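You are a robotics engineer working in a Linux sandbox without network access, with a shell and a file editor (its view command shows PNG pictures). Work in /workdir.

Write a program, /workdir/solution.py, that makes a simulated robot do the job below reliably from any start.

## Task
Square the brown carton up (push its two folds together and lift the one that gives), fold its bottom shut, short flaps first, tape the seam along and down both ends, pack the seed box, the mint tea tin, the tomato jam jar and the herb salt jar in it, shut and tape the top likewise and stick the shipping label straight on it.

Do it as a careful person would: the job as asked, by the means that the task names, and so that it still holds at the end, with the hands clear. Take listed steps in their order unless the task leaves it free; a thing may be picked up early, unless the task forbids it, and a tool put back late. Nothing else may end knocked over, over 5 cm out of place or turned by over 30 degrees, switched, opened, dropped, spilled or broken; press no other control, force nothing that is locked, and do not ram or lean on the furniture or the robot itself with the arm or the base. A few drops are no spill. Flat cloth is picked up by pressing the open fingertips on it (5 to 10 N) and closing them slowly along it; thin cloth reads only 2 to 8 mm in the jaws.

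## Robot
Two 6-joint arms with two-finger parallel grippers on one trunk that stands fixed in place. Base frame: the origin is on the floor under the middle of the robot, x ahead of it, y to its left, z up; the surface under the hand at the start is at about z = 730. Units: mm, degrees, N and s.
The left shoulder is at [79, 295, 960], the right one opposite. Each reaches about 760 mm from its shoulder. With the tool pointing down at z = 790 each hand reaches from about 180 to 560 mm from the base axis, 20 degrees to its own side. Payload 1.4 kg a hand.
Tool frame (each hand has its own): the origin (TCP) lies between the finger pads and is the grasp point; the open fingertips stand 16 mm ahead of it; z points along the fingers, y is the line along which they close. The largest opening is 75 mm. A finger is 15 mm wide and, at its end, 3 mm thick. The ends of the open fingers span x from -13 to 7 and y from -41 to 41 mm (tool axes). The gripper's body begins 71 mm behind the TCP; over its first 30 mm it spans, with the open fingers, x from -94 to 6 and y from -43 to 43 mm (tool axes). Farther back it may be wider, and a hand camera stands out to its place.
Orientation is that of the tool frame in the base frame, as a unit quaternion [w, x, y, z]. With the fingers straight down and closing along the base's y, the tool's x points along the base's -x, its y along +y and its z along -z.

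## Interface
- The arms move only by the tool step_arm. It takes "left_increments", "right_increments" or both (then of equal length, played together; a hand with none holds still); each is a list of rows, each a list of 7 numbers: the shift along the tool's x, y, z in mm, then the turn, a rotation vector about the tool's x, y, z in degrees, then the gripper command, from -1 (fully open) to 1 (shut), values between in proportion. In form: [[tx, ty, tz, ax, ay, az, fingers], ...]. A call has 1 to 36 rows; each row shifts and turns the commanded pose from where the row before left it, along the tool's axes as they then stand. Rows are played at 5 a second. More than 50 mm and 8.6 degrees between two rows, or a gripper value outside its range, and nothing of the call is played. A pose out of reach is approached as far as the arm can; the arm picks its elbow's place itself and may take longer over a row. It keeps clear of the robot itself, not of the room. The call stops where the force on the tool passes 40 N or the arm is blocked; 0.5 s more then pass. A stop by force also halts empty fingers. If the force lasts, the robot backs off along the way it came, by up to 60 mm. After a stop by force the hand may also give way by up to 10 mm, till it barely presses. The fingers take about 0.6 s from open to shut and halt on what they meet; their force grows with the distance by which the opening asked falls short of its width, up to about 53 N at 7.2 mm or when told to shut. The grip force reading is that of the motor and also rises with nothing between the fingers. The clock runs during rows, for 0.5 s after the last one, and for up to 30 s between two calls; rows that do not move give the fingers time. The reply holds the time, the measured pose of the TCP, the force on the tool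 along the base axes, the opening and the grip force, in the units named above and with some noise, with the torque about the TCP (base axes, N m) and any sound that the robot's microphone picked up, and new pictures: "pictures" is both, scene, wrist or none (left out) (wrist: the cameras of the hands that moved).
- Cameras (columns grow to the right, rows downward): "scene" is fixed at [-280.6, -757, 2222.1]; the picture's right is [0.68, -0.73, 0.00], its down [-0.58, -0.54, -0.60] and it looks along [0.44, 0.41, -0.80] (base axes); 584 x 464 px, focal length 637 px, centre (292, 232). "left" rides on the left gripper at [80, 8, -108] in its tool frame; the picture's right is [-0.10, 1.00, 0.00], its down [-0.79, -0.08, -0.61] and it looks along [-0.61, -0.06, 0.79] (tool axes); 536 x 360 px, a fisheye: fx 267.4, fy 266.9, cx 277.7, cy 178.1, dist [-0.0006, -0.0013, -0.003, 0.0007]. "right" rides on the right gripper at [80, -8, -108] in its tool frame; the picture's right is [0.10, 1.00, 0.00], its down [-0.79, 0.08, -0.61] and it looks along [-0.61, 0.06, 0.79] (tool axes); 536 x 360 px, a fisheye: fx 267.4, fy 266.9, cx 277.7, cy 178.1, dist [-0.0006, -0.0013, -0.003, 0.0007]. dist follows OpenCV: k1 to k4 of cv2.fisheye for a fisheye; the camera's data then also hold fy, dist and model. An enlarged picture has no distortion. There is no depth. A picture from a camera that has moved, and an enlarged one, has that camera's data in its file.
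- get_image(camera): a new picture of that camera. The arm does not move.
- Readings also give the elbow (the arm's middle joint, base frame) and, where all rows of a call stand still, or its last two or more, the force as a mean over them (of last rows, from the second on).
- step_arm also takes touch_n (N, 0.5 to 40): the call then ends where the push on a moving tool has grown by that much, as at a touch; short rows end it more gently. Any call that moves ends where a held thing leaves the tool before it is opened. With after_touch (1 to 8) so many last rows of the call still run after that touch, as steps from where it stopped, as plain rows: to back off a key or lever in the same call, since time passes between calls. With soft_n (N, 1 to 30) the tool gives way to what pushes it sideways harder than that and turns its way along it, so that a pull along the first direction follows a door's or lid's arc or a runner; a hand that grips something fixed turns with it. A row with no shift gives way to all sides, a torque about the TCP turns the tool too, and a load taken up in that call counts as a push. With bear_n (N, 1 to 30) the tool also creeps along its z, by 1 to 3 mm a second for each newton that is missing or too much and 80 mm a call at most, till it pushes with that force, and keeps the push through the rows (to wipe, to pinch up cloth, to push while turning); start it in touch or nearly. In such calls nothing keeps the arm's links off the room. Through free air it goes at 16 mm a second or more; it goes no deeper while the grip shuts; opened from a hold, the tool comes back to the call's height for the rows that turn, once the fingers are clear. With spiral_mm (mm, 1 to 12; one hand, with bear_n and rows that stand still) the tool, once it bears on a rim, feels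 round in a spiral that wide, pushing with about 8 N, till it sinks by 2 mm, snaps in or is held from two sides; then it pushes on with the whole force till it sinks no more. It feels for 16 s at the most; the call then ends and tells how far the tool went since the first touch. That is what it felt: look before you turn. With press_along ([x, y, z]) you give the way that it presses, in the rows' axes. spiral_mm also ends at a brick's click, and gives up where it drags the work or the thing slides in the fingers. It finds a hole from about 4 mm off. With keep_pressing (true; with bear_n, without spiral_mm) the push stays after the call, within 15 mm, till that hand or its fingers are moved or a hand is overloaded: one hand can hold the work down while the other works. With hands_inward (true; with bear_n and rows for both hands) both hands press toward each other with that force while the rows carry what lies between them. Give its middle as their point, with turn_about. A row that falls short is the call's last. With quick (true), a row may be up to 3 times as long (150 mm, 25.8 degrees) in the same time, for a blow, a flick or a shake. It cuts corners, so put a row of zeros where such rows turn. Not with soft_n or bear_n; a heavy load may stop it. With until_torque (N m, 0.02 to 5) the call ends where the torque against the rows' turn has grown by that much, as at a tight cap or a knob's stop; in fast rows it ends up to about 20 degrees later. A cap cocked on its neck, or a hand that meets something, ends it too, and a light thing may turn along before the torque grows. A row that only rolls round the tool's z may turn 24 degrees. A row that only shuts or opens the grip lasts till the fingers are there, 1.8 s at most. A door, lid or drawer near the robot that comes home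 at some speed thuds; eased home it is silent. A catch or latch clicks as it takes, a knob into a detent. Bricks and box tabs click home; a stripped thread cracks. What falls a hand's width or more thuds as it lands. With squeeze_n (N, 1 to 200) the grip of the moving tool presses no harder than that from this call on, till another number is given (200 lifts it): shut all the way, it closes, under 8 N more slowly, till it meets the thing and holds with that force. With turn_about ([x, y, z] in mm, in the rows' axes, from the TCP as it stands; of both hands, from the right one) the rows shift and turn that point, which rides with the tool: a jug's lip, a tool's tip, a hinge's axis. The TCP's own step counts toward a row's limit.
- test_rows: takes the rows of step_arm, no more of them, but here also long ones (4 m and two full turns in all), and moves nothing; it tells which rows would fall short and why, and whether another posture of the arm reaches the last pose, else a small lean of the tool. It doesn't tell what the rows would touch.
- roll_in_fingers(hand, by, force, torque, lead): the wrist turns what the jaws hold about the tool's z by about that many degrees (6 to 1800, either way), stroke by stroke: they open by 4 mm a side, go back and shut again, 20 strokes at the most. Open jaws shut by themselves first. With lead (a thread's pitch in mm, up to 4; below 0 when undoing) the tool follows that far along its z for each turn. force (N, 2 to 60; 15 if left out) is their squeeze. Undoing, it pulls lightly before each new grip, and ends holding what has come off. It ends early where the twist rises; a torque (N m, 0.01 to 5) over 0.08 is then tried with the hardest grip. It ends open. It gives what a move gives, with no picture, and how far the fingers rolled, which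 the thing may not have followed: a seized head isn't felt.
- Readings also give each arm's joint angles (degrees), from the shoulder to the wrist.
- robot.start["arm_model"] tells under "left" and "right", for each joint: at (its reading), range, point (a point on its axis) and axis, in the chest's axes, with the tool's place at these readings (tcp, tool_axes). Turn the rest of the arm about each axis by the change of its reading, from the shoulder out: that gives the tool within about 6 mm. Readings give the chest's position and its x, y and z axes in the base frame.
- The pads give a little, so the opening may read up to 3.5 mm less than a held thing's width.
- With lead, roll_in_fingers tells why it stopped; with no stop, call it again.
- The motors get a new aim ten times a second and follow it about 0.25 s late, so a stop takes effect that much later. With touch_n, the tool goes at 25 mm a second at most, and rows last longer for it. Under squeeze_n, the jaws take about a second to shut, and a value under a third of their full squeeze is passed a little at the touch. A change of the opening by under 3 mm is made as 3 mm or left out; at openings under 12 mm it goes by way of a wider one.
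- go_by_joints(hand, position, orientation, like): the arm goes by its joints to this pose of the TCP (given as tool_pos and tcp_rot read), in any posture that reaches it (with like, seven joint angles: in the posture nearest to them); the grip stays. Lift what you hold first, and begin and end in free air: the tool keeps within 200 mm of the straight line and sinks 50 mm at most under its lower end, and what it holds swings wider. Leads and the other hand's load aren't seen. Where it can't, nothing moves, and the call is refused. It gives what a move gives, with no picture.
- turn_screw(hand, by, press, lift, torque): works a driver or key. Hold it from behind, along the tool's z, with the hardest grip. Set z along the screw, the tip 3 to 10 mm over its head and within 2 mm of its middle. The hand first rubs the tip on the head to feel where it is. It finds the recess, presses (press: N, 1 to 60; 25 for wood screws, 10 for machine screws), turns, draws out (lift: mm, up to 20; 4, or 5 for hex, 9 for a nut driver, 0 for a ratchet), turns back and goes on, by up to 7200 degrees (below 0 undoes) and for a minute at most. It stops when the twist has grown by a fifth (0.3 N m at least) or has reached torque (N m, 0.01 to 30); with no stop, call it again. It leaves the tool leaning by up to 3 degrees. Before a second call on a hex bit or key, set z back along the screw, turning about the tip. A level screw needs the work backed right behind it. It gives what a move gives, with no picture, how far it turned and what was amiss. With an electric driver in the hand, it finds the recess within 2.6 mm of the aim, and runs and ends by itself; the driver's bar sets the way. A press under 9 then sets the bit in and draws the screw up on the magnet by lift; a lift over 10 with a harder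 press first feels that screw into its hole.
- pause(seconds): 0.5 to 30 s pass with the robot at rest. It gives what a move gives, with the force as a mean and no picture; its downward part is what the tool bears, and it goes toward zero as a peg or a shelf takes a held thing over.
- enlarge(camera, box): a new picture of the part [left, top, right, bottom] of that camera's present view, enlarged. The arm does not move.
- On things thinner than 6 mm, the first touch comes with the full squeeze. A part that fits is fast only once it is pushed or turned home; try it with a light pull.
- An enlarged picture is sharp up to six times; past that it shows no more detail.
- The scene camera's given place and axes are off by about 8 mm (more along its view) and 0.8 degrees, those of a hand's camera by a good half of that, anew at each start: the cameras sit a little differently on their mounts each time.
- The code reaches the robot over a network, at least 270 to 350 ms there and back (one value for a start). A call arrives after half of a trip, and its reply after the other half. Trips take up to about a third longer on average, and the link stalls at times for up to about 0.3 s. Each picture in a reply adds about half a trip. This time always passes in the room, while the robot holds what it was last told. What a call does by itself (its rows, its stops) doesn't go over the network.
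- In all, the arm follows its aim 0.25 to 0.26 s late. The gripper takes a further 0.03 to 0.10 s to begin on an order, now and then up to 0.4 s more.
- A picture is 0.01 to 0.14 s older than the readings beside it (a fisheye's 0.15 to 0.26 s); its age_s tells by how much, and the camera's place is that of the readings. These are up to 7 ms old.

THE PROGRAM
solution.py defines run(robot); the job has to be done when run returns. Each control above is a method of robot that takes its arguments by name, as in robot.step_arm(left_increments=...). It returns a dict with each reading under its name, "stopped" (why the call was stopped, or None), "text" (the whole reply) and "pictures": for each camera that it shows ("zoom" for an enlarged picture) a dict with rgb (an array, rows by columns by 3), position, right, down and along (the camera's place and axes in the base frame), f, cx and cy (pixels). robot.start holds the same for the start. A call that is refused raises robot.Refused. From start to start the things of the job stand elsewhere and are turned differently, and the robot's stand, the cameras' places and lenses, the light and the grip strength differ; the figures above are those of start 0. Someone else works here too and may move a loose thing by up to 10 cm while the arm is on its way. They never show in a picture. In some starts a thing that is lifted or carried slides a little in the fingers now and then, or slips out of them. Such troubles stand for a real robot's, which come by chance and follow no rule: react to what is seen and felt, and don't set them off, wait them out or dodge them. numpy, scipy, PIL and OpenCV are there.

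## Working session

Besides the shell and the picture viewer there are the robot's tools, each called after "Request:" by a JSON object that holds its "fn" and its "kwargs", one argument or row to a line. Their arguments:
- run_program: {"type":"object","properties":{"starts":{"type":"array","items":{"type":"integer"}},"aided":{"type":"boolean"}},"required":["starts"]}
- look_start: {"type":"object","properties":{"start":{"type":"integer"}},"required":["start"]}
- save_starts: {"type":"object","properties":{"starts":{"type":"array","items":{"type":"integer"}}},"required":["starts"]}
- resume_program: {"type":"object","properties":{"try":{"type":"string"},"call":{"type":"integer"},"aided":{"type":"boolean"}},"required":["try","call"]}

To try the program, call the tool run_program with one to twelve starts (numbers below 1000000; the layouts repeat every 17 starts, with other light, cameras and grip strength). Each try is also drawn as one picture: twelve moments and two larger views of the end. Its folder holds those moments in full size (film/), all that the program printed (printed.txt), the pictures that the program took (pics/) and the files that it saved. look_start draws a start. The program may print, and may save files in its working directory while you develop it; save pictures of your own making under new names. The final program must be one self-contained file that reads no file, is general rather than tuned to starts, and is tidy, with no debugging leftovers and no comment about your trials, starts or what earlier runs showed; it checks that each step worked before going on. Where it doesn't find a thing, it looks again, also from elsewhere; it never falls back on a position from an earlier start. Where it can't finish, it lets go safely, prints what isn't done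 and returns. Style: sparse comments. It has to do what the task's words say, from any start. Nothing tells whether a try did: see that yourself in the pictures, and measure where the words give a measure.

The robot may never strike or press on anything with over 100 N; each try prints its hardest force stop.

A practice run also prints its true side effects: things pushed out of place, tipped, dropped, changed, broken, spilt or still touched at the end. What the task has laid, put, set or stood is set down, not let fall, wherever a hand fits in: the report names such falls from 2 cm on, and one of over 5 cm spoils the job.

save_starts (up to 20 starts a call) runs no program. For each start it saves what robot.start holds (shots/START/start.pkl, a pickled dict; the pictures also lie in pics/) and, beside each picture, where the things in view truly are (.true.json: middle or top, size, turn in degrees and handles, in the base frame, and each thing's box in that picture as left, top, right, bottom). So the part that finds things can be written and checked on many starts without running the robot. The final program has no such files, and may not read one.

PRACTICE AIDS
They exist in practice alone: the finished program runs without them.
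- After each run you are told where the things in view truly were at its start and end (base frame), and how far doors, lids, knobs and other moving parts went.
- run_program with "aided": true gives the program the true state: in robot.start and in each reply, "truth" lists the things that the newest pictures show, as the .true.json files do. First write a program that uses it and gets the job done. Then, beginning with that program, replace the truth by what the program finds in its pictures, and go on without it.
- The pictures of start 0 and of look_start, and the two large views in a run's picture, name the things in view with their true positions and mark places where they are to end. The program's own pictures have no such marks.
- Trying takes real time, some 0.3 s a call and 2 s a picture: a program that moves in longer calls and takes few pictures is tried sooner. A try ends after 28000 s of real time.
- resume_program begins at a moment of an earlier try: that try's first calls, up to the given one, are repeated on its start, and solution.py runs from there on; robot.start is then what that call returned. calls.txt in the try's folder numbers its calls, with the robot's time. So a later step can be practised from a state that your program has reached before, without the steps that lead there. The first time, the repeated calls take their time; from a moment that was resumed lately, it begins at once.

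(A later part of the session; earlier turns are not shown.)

View /workdir/dev/v/a.png

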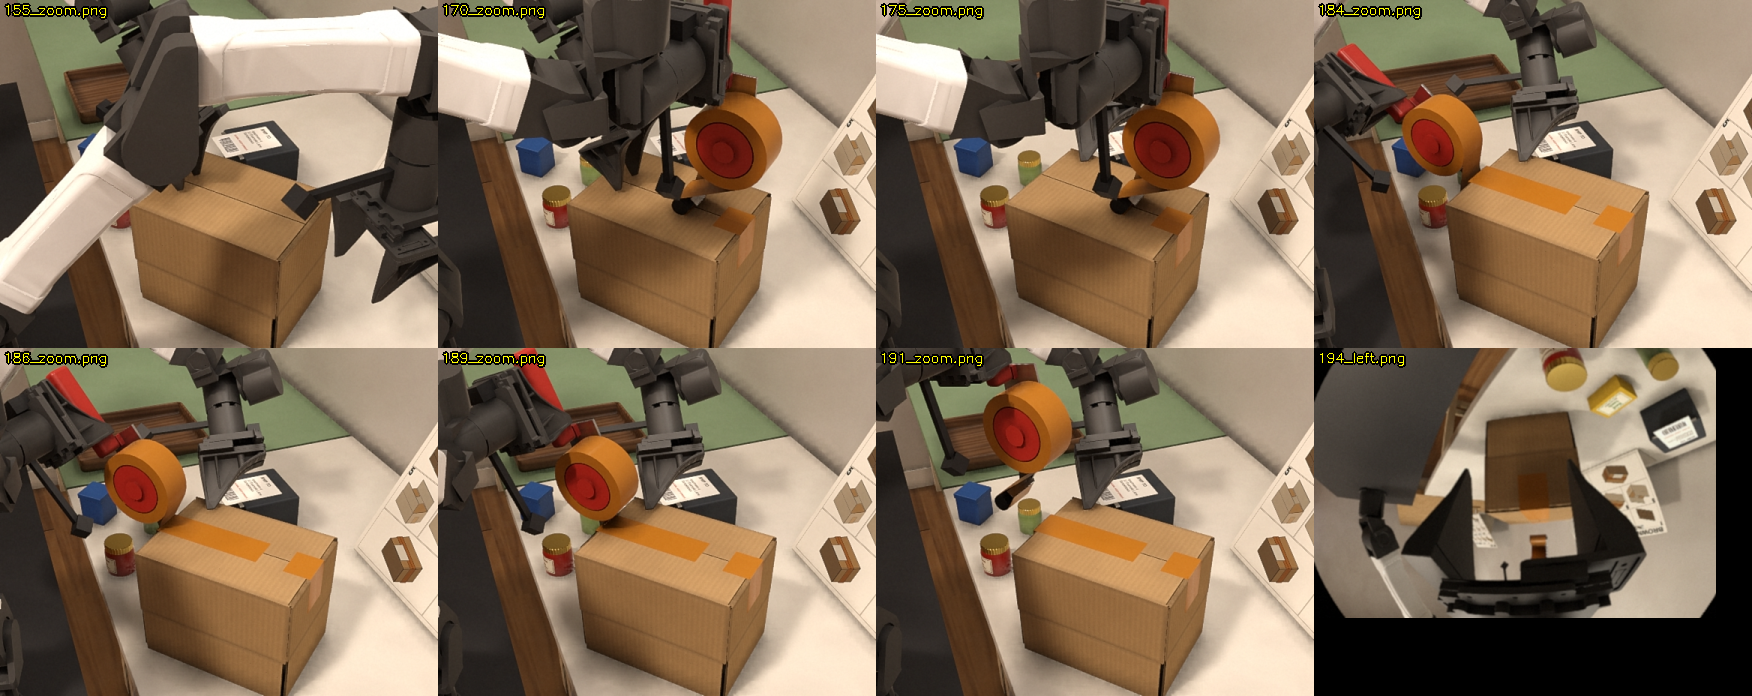

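```bash
cd /workdir; echo ------; cat /tmp/t.py
```

```text
------
FROM='045_start4'
def main(b):
    tip=vec(0,0,16); rol=apply(inv(GR),ROL); B=[150,60,420,330]; k=dict(left=tip,right=tip)
    G0=pose((444,-550,759),rot(Z,5)); T=G0@GR@pose((0,0,0),rot(Z,-22))
    def s(tag,cam='scene',zoom=B,**k):
        sh(b,tag,**(k or dict(right=rol)));extra(b);r=b.robot.enlarge(camera=cam,box=zoom) if zoom else b.robot.get_image(camera=cam)
        T={t['name']:t for t in r['truth']}; b.T={**getattr(b,'T',{}),**{n.replace('brown carton','c').replace(' flap','').replace(' ','_'):t for n,t in T.items()}}
        print(*[f"{n[13:14]}{vec(*t['centre']).astype(int)}{t.get('tilt','')}" for n,t in T.items() if n in('brown carton left wall','brown carton')])
    def P(h,C,x,z,out=0,F=0):
        sg=SIDE[h]; R=rot(X,-sg*(45 if sg>0 else 32))@rot(Y,-25)@DOWN; c=vec(7,-3*sg,16)
        return want(h,tipat(apply(C,(x,sg*(118.5+out),z)),C[:3,:3]@R,c),C[:3,:3]@vec(0,-sg*F,0),c)
    def both(*A,mm=10,hold=0): b.move(mm=mm,deg=5,hold=hold,**{h:[P(h,*a) for a in A] for h in SIDE})
    b.move(left=shifted(b.cmd['left'],vec(0,10,70)),right=shifted(b.cmd['right'],vec(0,-40,10)),mm=10)
    b.grip['left']=b.grip['right']=1
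    b.move(left=shifted(b.cmd['left'],vec(0,130,0)))
    C=pose((401,-167,0),rot(Z,7.5)); D=pose((400,-167,0),rot(Z,36))
    b.by_joints('right',P('right',C,0,960,70))
    both((C,0,880,40),mm=25);both((C,0,875,0),hold=1);both((C,0,875,0,10),hold=1)
    both((C,0,885,0,10),(blend(C,D,.5),0,885,0,10),(D,0,885,0,10),(D,0,875,0,10),(D,0,875,0),(D,0,885,30))
    b.grip['right']=-1; b.grip['left']=1-2*60/75
    b.move(right=want('right',pose((450,-400,960),DOWN)),left=shifted(b.cmd['left'],vec(-20,30,90)))
    s('turned',zoom=None);C=frame(b,914.5) if b.last['text'] else shifted(D,vec(0,0,914.5)); print(C[:3,3],b.T['c']['yaw']+90)
    c=vec(7,0,16); Q=lambda z,F=None: want('left',tipat(apply(C,(0,70,z)),C[:3,:3]@tool(-90,32),c),F,c)
    b.move(left=Q(70));b.move(left=Q(25),mm=8)
    b.grip['left']=1-2*40/75
    b.move(left=[Q(10,(0,0,-10)),Q(0,(0,0,-21))],mm=6,hold=2);s('shut',left=tip);print(b.T['c_back_bottom']['now'],b.T['c_front_bottom']['now'])
    b.by_joints('right',want('right',shifted(T,vec(0,0,200))))
    b.move(right=[want('right',shifted(T,vec(0,0,40))),want('right',T)],mm=20,hold=2)
    b.play({'right':[b.cmd['right']]*9},grips={'right':[-.6,-.3,-.1,.1,.3,.6,1]});print(b.last['right_width'])
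    G=T@inv(GR)
    b.move(right=[gun_cmd(shifted(G,vec(0,0,40))),gun_cmd(shifted(G,vec(20,20,200)))],mm=25)
    b.by_joints('right',gun_cmd(gun_at(C,-210,-10,110)))
    if b.last['right_width']<15: print('dropped'); return
    def go(*P,F=(0,0,0),mm=5,hold=2): b.move(right=[gun_cmd(gun_at(C,*p),C[:3,:3]@F) for p in P],mm=mm,deg=4,hold=hold)
    go((-150,-55,120),mm=15)
    go((-130.5,-55,120),hold=0);go((-130.5,-55,120),F=(0,6,0))
    go((-130.5,-5,115),F=(0,5,0),hold=0,mm=8)
    b.move(right=[gun_cmd(gun_at(C,-118.5-12*np.cos(a),12*np.sin(a),115-a*10),C[:3,:3]@vec(0,5*np.cos(a),-5*np.sin(a))) for a in np.radians([0,20,45,70,90])],mm=4)
    go((-80,12,95),(-30,12,90),F=(0,0,-5),mm=10,hold=0);s('mid')
    b.move(left=Q(45),right=gun_cmd(gun_at(C,-30,12,90),(0,0,-9)),mm=12)
    b.grip['left']=1; c=vec(0,3,16)
    S=lambda z,F=None: want('left',tipat(apply(C,(64,70,z)),C[:3,:3]@tool(-140,52,-90),tip),F,tip)
    b.move(left=S(40));b.move(left=S(2),mm=10,hold=1)
    b.move(left=S(2,(0,0,-14)),right=gun_cmd(gun_at(C,-30,12,90),(0,0,-5)),mm=8,hold=1);s('pin',left=tip,right=rol)
    go((40,12,70),(100,12,38),F=(0,3,-5),mm=10);s('edge')
    z0=apply(real('right',b.at('right')),rol)[2]
    for y in range(108,150,6):
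        go((y,12,38),F=(0,3,-5)); print(y,apply(inv(C),apply(real('right',b.at('right')),rol)),end='');extra(b);print()
        if apply(real('right',b.at('right')),rol)[2]<z0-5: break
    go((130,-8,38),F=(0,-4,-3));s('wall')
    go((130,-58,38),F=(0,-5,-3));s('down')
    go((130,-58,54),F=(0,-5,-3));s('54')
    go((134,-58,68),F=(0,-3,-3));s('68')
    go((165,-50,64),(165,40,80),mm=15,hold=0);s('away')
    b.move(right=gun_cmd(gun_at(C,-210,40,110)),left=[S(30),S(60)])
    b.grip['left']=-1;b.move(left=want('left',pose(apply(C,(0,290,10)),C[:3,:3]@tool(-90,35))),hold=2); s('far','left',None)
    b.by_joints('right',gun_cmd(shifted(G,vec(20,20,200))))
    b.move(right=[gun_cmd(shifted(G,vec(0,0,30))),gun_cmd(shifted(G,vec(0,0,-1)))],mm=20,hold=2)
    b.jaws('right',60,hold=4)
    b.move(right=want('right',shifted(T,vec(0,0,160))));s('gun',zoom=None)
    C=frame(b,0) if b.last['text'] else D; b.grip['left']=b.grip['right']=1; D=pose((400,-150,0),rot(Z,5)); M=blend(C,D,.5)
    b.by_joints('right',P('right',C,-50,900,60)); b.by_joints('left',P('left',C,-50,900,60))
    both((C,-50,849,20),(C,-50,849,0),hold=1);both((C,-50,849,0,11),hold=2);s('sq',**k)
    both((C,-35,885,0,11),(M,-15,915,0,11),(D,-5,930,0,11),hold=1);s('up',**k)
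    both((D,-5,863,0,11),hold=2);s('dn',**k)
    both((D,-5,863,0),(D,-5,863,20),(D,-27,813,20));s('rel',**k)
    both((D,-27,813,0),hold=1);both((D,-27,813,0,11),hold=2)
    both((D,-15,845,0,11),(D,0,868,0,11),hold=1);s('up',**k)
    both((D,0,824,0,11),hold=2);s('dn',**k)
    both((D,0,824,0),(D,0,825,25),(D,0,900,60));box(b)
```

```bash
cd /workdir; cat dev/kin.py dev/bot0.py dev/cam0.py dev/exp.py; cat dev/mk.sh dev/dry.py
```

```text
import numpy as np, cv2
from scipy.spatial.transform import Rotation as Rot

X, Y, Z = np.eye(3)
SIDE = {'left': 1.0, 'right': -1.0}
Q_LOW = np.array([-148.0, -88.0, 2.0, -88.0, 2.0, -118.0])
Q_HIGH = np.array([173.0, 118.0, 175.0, 88.0, 178.0, 118.0])


def vec(*a):
    return np.array(a, float)


def unit(v):
    v = np.asarray(v, float)
    return v / np.linalg.norm(v)


def rot(axis, deg):
    return Rot.from_rotvec(unit(axis) * np.radians(deg)).as_matrix()


def rotvec(R):
    return np.degrees(Rot.from_matrix(R).as_rotvec())


def from_rotvec(v):
    return Rot.from_rotvec(np.radians(v)).as_matrix()


def pose(p, R=None):
    T = np.eye(4)
    T[:3, 3] = p
    if R is not None:
        T[:3, :3] = R
    return T


def inv(T):
    return pose(-T[:3, :3].T @ T[:3, 3], T[:3, :3].T)


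def apply(T, p):
    return np.asarray(p, float) @ T[:3, :3].T + T[:3, 3]


def aim(z, x):
    z = unit(z)
    x = unit(x - z * (z @ x))
    return np.column_stack([x, np.cross(z, x), z])


def chain(hand, q):
    s = SIDE[hand]
    points = [(60, 300 * s, 919), (80, 300 * s, 960), (80, 300 * s, 1224), (325, 300 * s, 1284), (399, 300 * s, 1284), (434, 300 * s, 1284)]
    axes = [-s * Z, Y, Y, Y, s * Z, -s * X]
    T, out = np.eye(4), []
    for p, a, d in zip(points, axes, np.asarray(q) - vec(0, 0, 90, 0, 90, 0)):
        out.append((apply(T, p), T[:3, :3] @ a))
        R = rot(a, d)
        T = T @ pose(vec(*p) - R @ p, R)
    return T @ pose((565.3, 300 * s, 1240), aim(X, -Z)), out


def solve_arm(hand, T):
    s = SIDE[hand]
    x, z = T[:3, 0], T[:3, 2]
    w = T[:3, 3] - 166.3 * z - 44 * x - vec(60, 300 * s, 960)
    az = np.arctan2(w[1], w[0])
    out, n = vec(np.cos(az), np.sin(az), 0), vec(-np.sin(az), np.cos(az), 0)
    pitch = np.arctan2(-z[2], z @ out)
    if pitch < -np.pi * 0.75:
        pitch += 2 * np.pi
    d = out * np.cos(pitch) - Z * np.sin(pitch)
    up = np.cross(d, n)
    yaw = np.degrees(np.arcsin(np.clip(z @ n, -1, 1)))
    roll = np.degrees(np.arctan2(np.cross(-up, x) @ z, -up @ x))
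    r, h = (w - 74 * d) @ out - 20, (w - 74 * d)[2]
    reach = np.hypot(r, h)
    bend = np.arccos(np.clip((reach ** 2 - 264 ** 2 - 252.24 ** 2) / (2 * 264 * 252.24), -1, 1))
    q2 = np.degrees(np.arctan2(r, h) - np.arctan2(252.24 * np.sin(bend), 264 + 252.24 * np.cos(bend)))
    q3 = np.degrees(bend) + 13.76
    q = vec(-s * np.degrees(az), q2, q3, np.degrees(pitch) - q2 - q3 + 90, 90 + s * yaw, -s * roll)
    return q, min((q - Q_LOW).min(), (Q_HIGH - q).min(), (516 - reach) / 2)


def jacobian(hand, q):
    T, joints = chain(hand, q)
    return np.array([[*np.cross(a, T[:3, 3] - p) / 1000, *a] for p, a in joints]).T


def read_pose(r, hand):
    w, x, y, z = r[hand + '_tcp_rot']
    return pose(r[hand + '_tool_pos'], Rot.from_quat([x, y, z, w]).as_matrix())


def blend(A, B, t):
    return pose(A[:3, 3] + t * (B[:3, 3] - A[:3, 3]), A[:3, :3] @ from_rotvec(t * rotvec(A[:3, :3].T @ B[:3, :3])))


def shifted(T, d):
    return pose(T[:3, 3] + d, T[:3, :3])


def gap(A, B):
    return np.linalg.norm(A[:3, 3] - B[:3, 3]), np.linalg.norm(rotvec(A[:3, :3].T @ B[:3, :3]))


def cam_mount(hand):
    s = SIDE[hand]
    along, right = unit((-0.61, -0.06 * s, 0.79)), vec(-0.1 * s, 1, 0)
    return pose((80, 8 * s, -108), aim(along, right))


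class Bot:
    def __init__(self, robot):
        self.robot, self.last = robot, robot.start
        self.cmd = {h: read_pose(robot.start, h) for h in SIDE}
        self.grip = {h: -1.0 if robot.start[h + '_width'] > 70 else 1.0 for h in SIDE}

    def at(self, hand):
        return read_pose(self.last, hand)

    def play(self, paths, grips={}, **opts):
        n = max(len(p) for p in paths.values())
        for h, p in paths.items():
            m = min((solve_arm(h, T) for T in p), key=lambda v: v[1])
            if m[1] < 0:
                print('IK!', h, m)
        for k in range(0, n, 36):
            rows = {}
            for h, path in paths.items():
                path = (path + [path[-1]] * (n - len(path)))[k:k + 36]
                rows[h + '_increments'] = []
                for i, T in enumerate(path):
                    if h in grips:
                        self.grip[h] = grips[h][min(k + i, len(grips[h]) - 1)]
                    D = inv(self.cmd[h]) @ T
                    rows[h + '_increments'].append([*map(float, D[:3, 3]), *map(float, rotvec(D[:3, :3])), float(self.grip[h])])
                    self.cmd[h] = T
            self.last = self.robot.step_arm(**rows, **opts)
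            for l in self.last['text'].split('\n'):
                if 'out of reach' in l:
                    print('REACH',l[:4],l[-75:]); h=l.split()[0]; self.cmd[h]=self.at(h)
            if self.last['stopped']:
                print('STOP', self.last['stopped'])
                for h in paths:
                    self.cmd[h] = self.at(h)
                return False
        return True

    def move(self, mm=30, deg=7, hold=0, opts={}, **goals):
        goals = {h: g if isinstance(g, list) else [g] for h, g in goals.items()}
        paths, now = {h: [] for h in goals}, dict(self.cmd)
        for k in range(max(len(g) for g in goals.values())):
            to = {h: g[min(k, len(g) - 1)] for h, g in goals.items()}
            n = max(int(np.ceil(max(gap(now[h], T)[0] / mm, gap(now[h], T)[1] / deg, 0.01))) for h, T in to.items())
            for h, T in to.items():
                paths[h] += [blend(now[h], T, (i + 1) / n) for i in range(n)]
                now[h] = T
        return self.play({h: p + [p[-1]] * hold for h, p in paths.items()}, **opts)

    def by_joints(self, hand, T, **k):
        qa, qb = solve_arm(hand, self.cmd[hand])[0], solve_arm(hand, T)[0]
        n = int(np.ceil(max(np.abs(qb - qa).max() / 4, 1)))
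        return self.move(mm=45, deg=8, **k, **{hand: [chain(hand, qa + (qb - qa) * (i + 1) / n)[0] for i in range(n)]})

    def jaws(self, hand, width, hold=3, **opts):
        self.grip[hand] = 1 - 2 * width / 75
        return self.play({hand: [self.cmd[hand]] * hold}, **opts)

    def touch(self, hand, d, reach=30, force=6, step=3):
        d = unit(d)
        self.move(hold=2, **{hand: self.cmd[hand]})
        f0 = vec(*self.last[hand + '_mean force'])
        for k in range(int(reach / step)):
            self.move(hold=2, **{hand: shifted(self.cmd[hand], d * step)})
            f = -(vec(*self.last[hand + '_mean force']) - f0) @ d
            if f > force:
                return shifted(self.at(hand), -d * f / 9)

    def show(self, tag=''):
        r = self.last
        print(tag, r['clock'], *[f"| {h[0]} {np.round(r[h + '_tool_pos'], 1)} e{np.round(self.at(h)[:3, 3] - self.cmd[h][:3, 3], 1)} F{r[h + '_force']} w{r[h + '_width']}" for h in SIDE])


def look_pose(hand, target, dist, az, el, lean=20):
    """Tool pose whose camera sees target from dist, looking along azimuth az and el degrees down."""
    d = rot(Z, az) @ rot(Y, el) @ X
    best = None
    for spin in range(-180, 180, 10):
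        R = rot(d, spin) @ aim(d, rot(Z, az) @ Y)
        C = pose(target - d * dist, R @ rot(X, -lean))
        T = C @ inv(cam_mount(hand))
        m = min(solve_arm(hand, T)[1], 12) - abs(spin) * 0.01
        if T[2, 3] > 760 and (best is None or m > best[0]):
            best = m, T
    return best


class View:
    def __init__(self, pic, T=None):
        self.rgb = pic['rgb']
        self.T = pose(pic['position'], aim(np.asarray(pic['along']), np.asarray(pic['right']))) if T is None else T
        self.f, self.c = vec(pic['f'], pic.get('fy', pic['f'])), vec(pic['cx'], pic['cy'])
        self.k = np.asarray(pic['dist']) if pic.get('model') == 'fisheye' else None

    def project(self, P):
        q = apply(inv(self.T), P)
        if self.k is None:
            return q[..., :2] / np.maximum(q[..., 2:], 1e-3) * self.f + self.c - 0.5
        r = np.maximum(np.linalg.norm(q[..., :2], axis=-1, keepdims=True), 1e-9)
        t = np.minimum(np.arctan2(r, q[..., 2:]), 1.5)
        return q[..., :2] / r * t * np.polyval([*self.k[::-1], 1], t * t) * self.f + self.c - 0.5

    def rays(self, uv):
        m = (np.asarray(uv, float) + 0.5 - self.c) / self.f
        if self.k is None:
            d = np.concatenate([m, np.ones_like(m[..., :1])], -1)
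        else:
            r = t = np.maximum(np.linalg.norm(m, axis=-1, keepdims=True), 1e-9)
            for _ in range(4):
                t = r / np.polyval([*self.k[::-1], 1], t * t)
            d = np.concatenate([m / r * np.sin(t), np.cos(t)], -1)
        return d @ self.T[:3, :3].T / np.linalg.norm(d, axis=-1, keepdims=True)

    def on_plane(self, uv, z):
        d = self.rays(uv)
        return self.T[:3, 3] + d * (z - self.T[2, 3]) / d[..., 2:]

    def warp(self, F, xs, ys, img=None):
        gx, gy = np.meshgrid(xs, ys)
        uv = self.project(apply(F, np.stack([gx, gy, 0 * gx], -1))).astype(np.float32)
        return cv2.remap(self.rgb if img is None else img, uv[..., 0], uv[..., 1], cv2.INTER_LINEAR)

import pickle
np.set_printoptions(precision=1,suppress=True,linewidth=150)
DOWN=aim(-Z,-X)
def truth(b,cam='scene',tag='',zoom=None):
    r=b.robot.get_image(camera=cam) if zoom is None else b.robot.enlarge(camera=cam,box=zoom)
    T={t['name'].replace('brown carton','c').replace(' flap','').replace(' ','_'):t for t in r['truth']}
    b.T=getattr(b,'T',{}); b.T.update(T)
    s=''
    for n,t in T.items():
        if n=='c' or 'gun' in n or 'label' in n and 'ship' in n and getattr(b,'lab',0): s+=f" {n}:{t['centre']},y{t['yaw']},t{t['tilt']}"
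        elif 'now' in t: s+=f" {n[2]}{n.split('_')[2][0]}={t['now']:.0f}"
    print(tag,s)
    return r
class Log:
    def __init__(s,robot): s.r=robot; s.start=robot.start; s.Refused=robot.Refused; s.L=[]; s.b=None
    def __getattr__(s,n):
        def f(**k):
            r=getattr(s.r,n)(**k); s.L.append((n,{**{h:T.copy() for h,T in s.b.cmd.items()},'grip':dict(s.b.grip)},r)); return r
        return f
def run(robot):
    g=Log(robot); b=g.b=Bot(g)
    if robot.start['clock']>0:
        e=min((l for l in pickle.load(open(f'/workdir/runs/{FROM}/log.pkl','rb'))[1] if 'clock' in l[2]),key=lambda l:abs(l[2]['clock']-robot.start['clock']))
        b.cmd={h:e[1][h] for h in SIDE}; b.grip=e[1].get('grip',b.grip); print('resumed',e[2]['clock'],robot.start['clock'])
    try: main(b)
    finally: pickle.dump((robot.start,g.L),open('log.pkl','wb'))
CAL={'right':([-0.18,1.44,-1.44,1.17,0.18,1.07],[8.88,6.78,-7.73],[0.15,-0.74,2.37],[7,4.3,-6.1]),'left':([0.7,0.72,-0.06,-1.73,1.27,0.66],[4.19,0.9,-3.98],[-0.52,-0.35,-1.87],[4.3,2.5,0.4])}
KP=vec(250,400,250,20,15,9)
def handerr(h): return pose(CAL[h][1],from_rotvec(CAL[h][2]))@pose(-vec(*CAL[h][3]))
def real(h,T): return chain(h,solve_arm(h,T)[0]+CAL[h][0])[0]@handerr(h)
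def want(h,T,F=None,at=None):
    q=solve_arm(h,T@inv(handerr(h)))[0]-CAL[h][0]
    if F is not None:
        F=vec(*F); M=np.zeros(3) if at is None else np.cross(T[:3,:3]@at,F)/1000
        q=q+np.degrees(jacobian(h,q).T@np.r_[F,M]/KP)
    return chain(h,q)[0]
def tipat(p,R,tip): return pose(vec(*p)-R@tip,R)
def st(b,tag='',**tips):
    print(tag,b.last['clock'],*[f"{h[0]} {apply(real(h,b.at(h)),t)} F{vec(*b.last.get(h+'_mean force',b.last[h+'_force']))} w{b.last[h+'_width']}" for h,t in tips.items()])
def cframe(b):
    c=b.T['c']; return pose((*c['centre'][:2],730),rot(Z,c['yaw']+90))
def look(b,tag='',cam='scene'):
    r=b.robot.get_image(camera=cam); T={t['name'].replace('brown carton','c').replace(' flap','').replace(' ','_'):t for t in r['truth']}; b.T={**getattr(b,'T',{}),**T}
    s=''
    for n in ('c_left_wall','c_right_wall'):
        if n in T:
            t=T[n]; b.w=t['now']; s+=f" {n[2]}w={t['now']:.0f} {vec(*t['centre']).astype(int)} ax{np.round(t['axis'],2).tolist()}"; break
    for n,t in sorted(T.items()):
        if 'now' in t and 'wall' not in n and abs(t['now'])>1.5: s+=f" {n[2]}{n.split('_')[2][0]}={t['now']:.0f}"
    print(tag,s); return r
def sh(b,tag,**tips): print(tag,*[f"{h[0]}{apply(real(h,b.at(h)),t).round().astype(int)}F{vec(*b.last.get(h+'_mean force',b.last[h+'_force'])).round().astype(int)}" for h,t in tips.items()],end='')
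def tr(b,tag='',cam='scene',box=None):
    r=b.robot.get_image(camera=cam) if box is None else b.robot.enlarge(camera=cam,box=box)
    for t in r['truth']:
        if 'gun' in t['name'] or t['name']=='brown carton': print(' ',t['name'][:3],vec(*t['centre']).astype(int),int(t['yaw']),t['tilt'],end='')
        elif 'tape' in t['name']: print(t,end='')
    print()
    return r
def extra(b):
    for l in b.last['text'].split('\n'):
        if not l.startswith(('left','right','chest','clock')): print(' TXT',l[:150],end='')

def box(b,tag='',cam='scene',zoom=None):
    r=b.robot.get_image(camera=cam) if zoom is None else b.robot.enlarge(camera=cam,box=zoom)
    T={t['name'].replace('brown carton','c').replace(' flap','').replace(' ','_'):t for t in r['truth']}; b.T={**getattr(b,'T',{}),**T}
    s=''
    for n,sg in (('c_back_wall',0),('c_right_wall',0),('c_left_wall',0)):
        if n in T: t=T[n]; s+=f" {n[2]}w={t['now']:.0f} {vec(*t['centre']).astype(int)} ax{np.round(t['axis'],2).tolist()}"; break
    if 'c' in T: s+=f" c{vec(*T['c']['centre']).astype(int)}y{T['c']['yaw']:.0f}"
    for n,t in sorted(T.items()):
        if 'now' in t and 'wall' not in n and abs(t['now'])>1.5: s+=f" {n[2]}{n.split('_')[2][0]}={t['now']:.0f}"
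    print(tag,s); return r
def frame(b,z):
    c=b.T['c']; R=rot(Z,c['yaw']+90)
    m=(vec(*c['centre'])+b.T['c_back_wall']['centre'])/2
    return pose((m[0],m[1],z),R)
def tool(az,t,roll=0):
    z=rot(Z,az)@vec(np.sin(np.radians(t)),0,-np.cos(np.radians(t)))
    return aim(z,rot(Z,az)@vec(-np.cos(np.radians(t)),0,-np.sin(np.radians(t))))@rot(Z,roll)
def short_pose(C,h,a,r=62,up=0):
    s=SIDE[h]; A=np.radians(a); t=np.interp(a,[0,60,90,135,160],[44,44,42,36,30]); r=np.interp(a,[90,135],[r,r-12])
    n=vec(0,s*np.cos(A),np.sin(A))
    R=rot(n,4 if s>0 else np.interp(a,[0,60],[12,4]))@rot(X,-s*t)@aim(-Z,s*Y)
    tip=min((vec(-8,0,16),vec(7,0,16)),key=lambda v:(R@v)@n)
    p=vec(0,s*115,up-3.5)+r*vec(0,-s*np.sin(A),np.cos(A))+3.5*n
    return want(h,tipat(apply(C,p),C[:3,:3]@R,tip))
ROL=vec(141.5,-49,0); GR=pose((-48,-17,-2),rot(Z,180)@DOWN); RG=np.array([[0,0,-1.],[0,-1,0],[-1,0,0]]).T
def gun_at(C,y,z,phi,x=0): return C@pose((x,y,z),rot(X,phi-90)@RG)@pose(-ROL)
def want2(h,T,loads):
    q=solve_arm(h,T@inv(handerr(h)))[0]-CAL[h][0]; W=np.zeros(6)
    for F,at in loads: W+=np.r_[F,np.cross(T[:3,:3]@at,F)/1000]
    return chain(h,q+np.degrees(jacobian(h,q).T@W/KP))[0]
def gun_cmd(G,F=(0,0,0)): return want2('right',G@GR,[(vec(*F),apply(inv(GR),ROL)),(vec(0,0,4.5),apply(inv(GR),vec(10,0,0)))])
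def hand_pts(w):
    P=[(x,s*y,z) for s in(1,-1) for x,y,z in((7,w/2+8,-10),(-29,w/2+8,-10),(7,w/2+23,-50),(-50,w/2+16,-35),(-95,w/2+23,-57),(6,43,-65),(-94,43,-65),(-94,43,-88),(98,19,-109),(98,19,-131))]
    return np.array(P+[(-44+32*np.cos(a),32*np.sin(a),-190) for a in np.arange(8)*np.pi/4],float)
def seg(a,b,r,n=None):
    n=n or int(np.linalg.norm(np.subtract(b,a))/25)+2
    return np.c_[np.linspace(a,b,n),np.full(n,r)]
HAND=np.vstack([seg((0,0,10),(-5,0,-20),9),seg((-15,0,-40),(-75,0,-62),26),seg((-10,22,-76),(-75,22,-76),22),seg((-10,-22,-76),(-75,-22,-76),22),seg((-44,0,-95),(-44,0,-166),32),seg((-20,0,-135),(87,0,-120),8),[[87,0,-120,17]]])
GUN=np.vstack([seg((-145,-17,0),(-20,-17,0),18),[[35,9,0,58]],seg((70,-35,0),(135,-42,0),30)])
def balls(T,B): return np.c_[apply(T,B[:,:3]),B[:,3]]
def arm_balls(h,T):
    q,m=solve_arm(h,T); J=chain(h,q)[1]; P=[p for p,a in J]
    d=P[3]-P[2]; u=rot(J[2][1],13.76)@unit(d)
    return np.vstack([seg(P[1],P[2],40),seg(P[2],P[3]-u*215,45),seg(P[3]-u*215,P[3],38),seg(P[3],P[4],40),seg(P[4]-J[4][1]*30,P[4]+J[4][1]*30,34),balls(T,HAND)]),m
def clear(A,B): return (np.linalg.norm(A[:,None,:3]-B[None,:,:3],axis=2)-A[:,None,3]-B[None,:,3]).min()
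cd /workdir; cat dev/kin.py dev/bot0.py dev/cam0.py dev/exp.py /tmp/t.py > solution.py; python3 -c "import ast;ast.parse(open('solution.py').read())"
# dry run of solution.py experiment: python3 dev/dry.py [run call]
import sys,pickle,os,numpy as np
ns={}; exec(open('/workdir/solution.py').read(),ns)
class Fake:
    Refused=Exception
    def __init__(s,start,truth,cmd): s.start=start; s.truth=truth; s.T=cmd; s.n=0
    def rep(s):
        r=dict(s.start); r['truth']=s.truth; r['stopped']=None; r['text']=''
        for h,T in s.T.items():
            x,y,z,w=ns['Rot'].from_matrix(T[:3,:3]).as_quat(); r[h+'_tcp_rot']=[w,x,y,z]; r[h+'_tool_pos']=T[:3,3]; r[h+'_mean force']=[0,0,0]
        return r
    def step_arm(s,**k):
        for h in ('left','right'):
            for row in k.get(h+'_increments',[]): s.T[h]=s.T[h]@ns['pose'](row[:3],ns['from_rotvec'](row[3:6]))
        return s.rep()
    def __getattr__(s,n): return lambda **k: s.rep()
if len(sys.argv)>1:
    d=sys.argv[1]; t=[float(l.split()[1]) for l in open(f'/workdir/runs/{d}/calls.txt') if l.split()[0]==sys.argv[2]][0]
    st,L=pickle.load(open(f'/workdir/runs/{d}/log.pkl','rb'))
    e=min((l for l in L if 'clock' in l[2]),key=lambda l:abs(l[2]['clock']-t)); k=[l is e for l in L].index(True); truth={x['name']:x for r in [st]+[l[2] for l in L[:k+2]] for x in r.get('truth',[])}
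    f=Fake(e[2],list(truth.values()),{h:e[1][h].copy() for h in('left','right')})
else:
    st=pickle.load(open('/workdir/runs/008_start4/log.pkl','rb'))[0]; f=Fake(st,st.get('truth',[]),{h:ns['read_pose'](st,h) for h in('left','right')})
os.chdir('/tmp'); import io,contextlib
o=io.StringIO()
try:
    with contextlib.redirect_stdout(o): ns['run'](f)
finally:
    L=[l[l.index('IK!'):] for l in o.getvalue().split('\n') if 'IK!' in l]; print('\n'.join(L[:8]),'| IK problems:',len(L))
```

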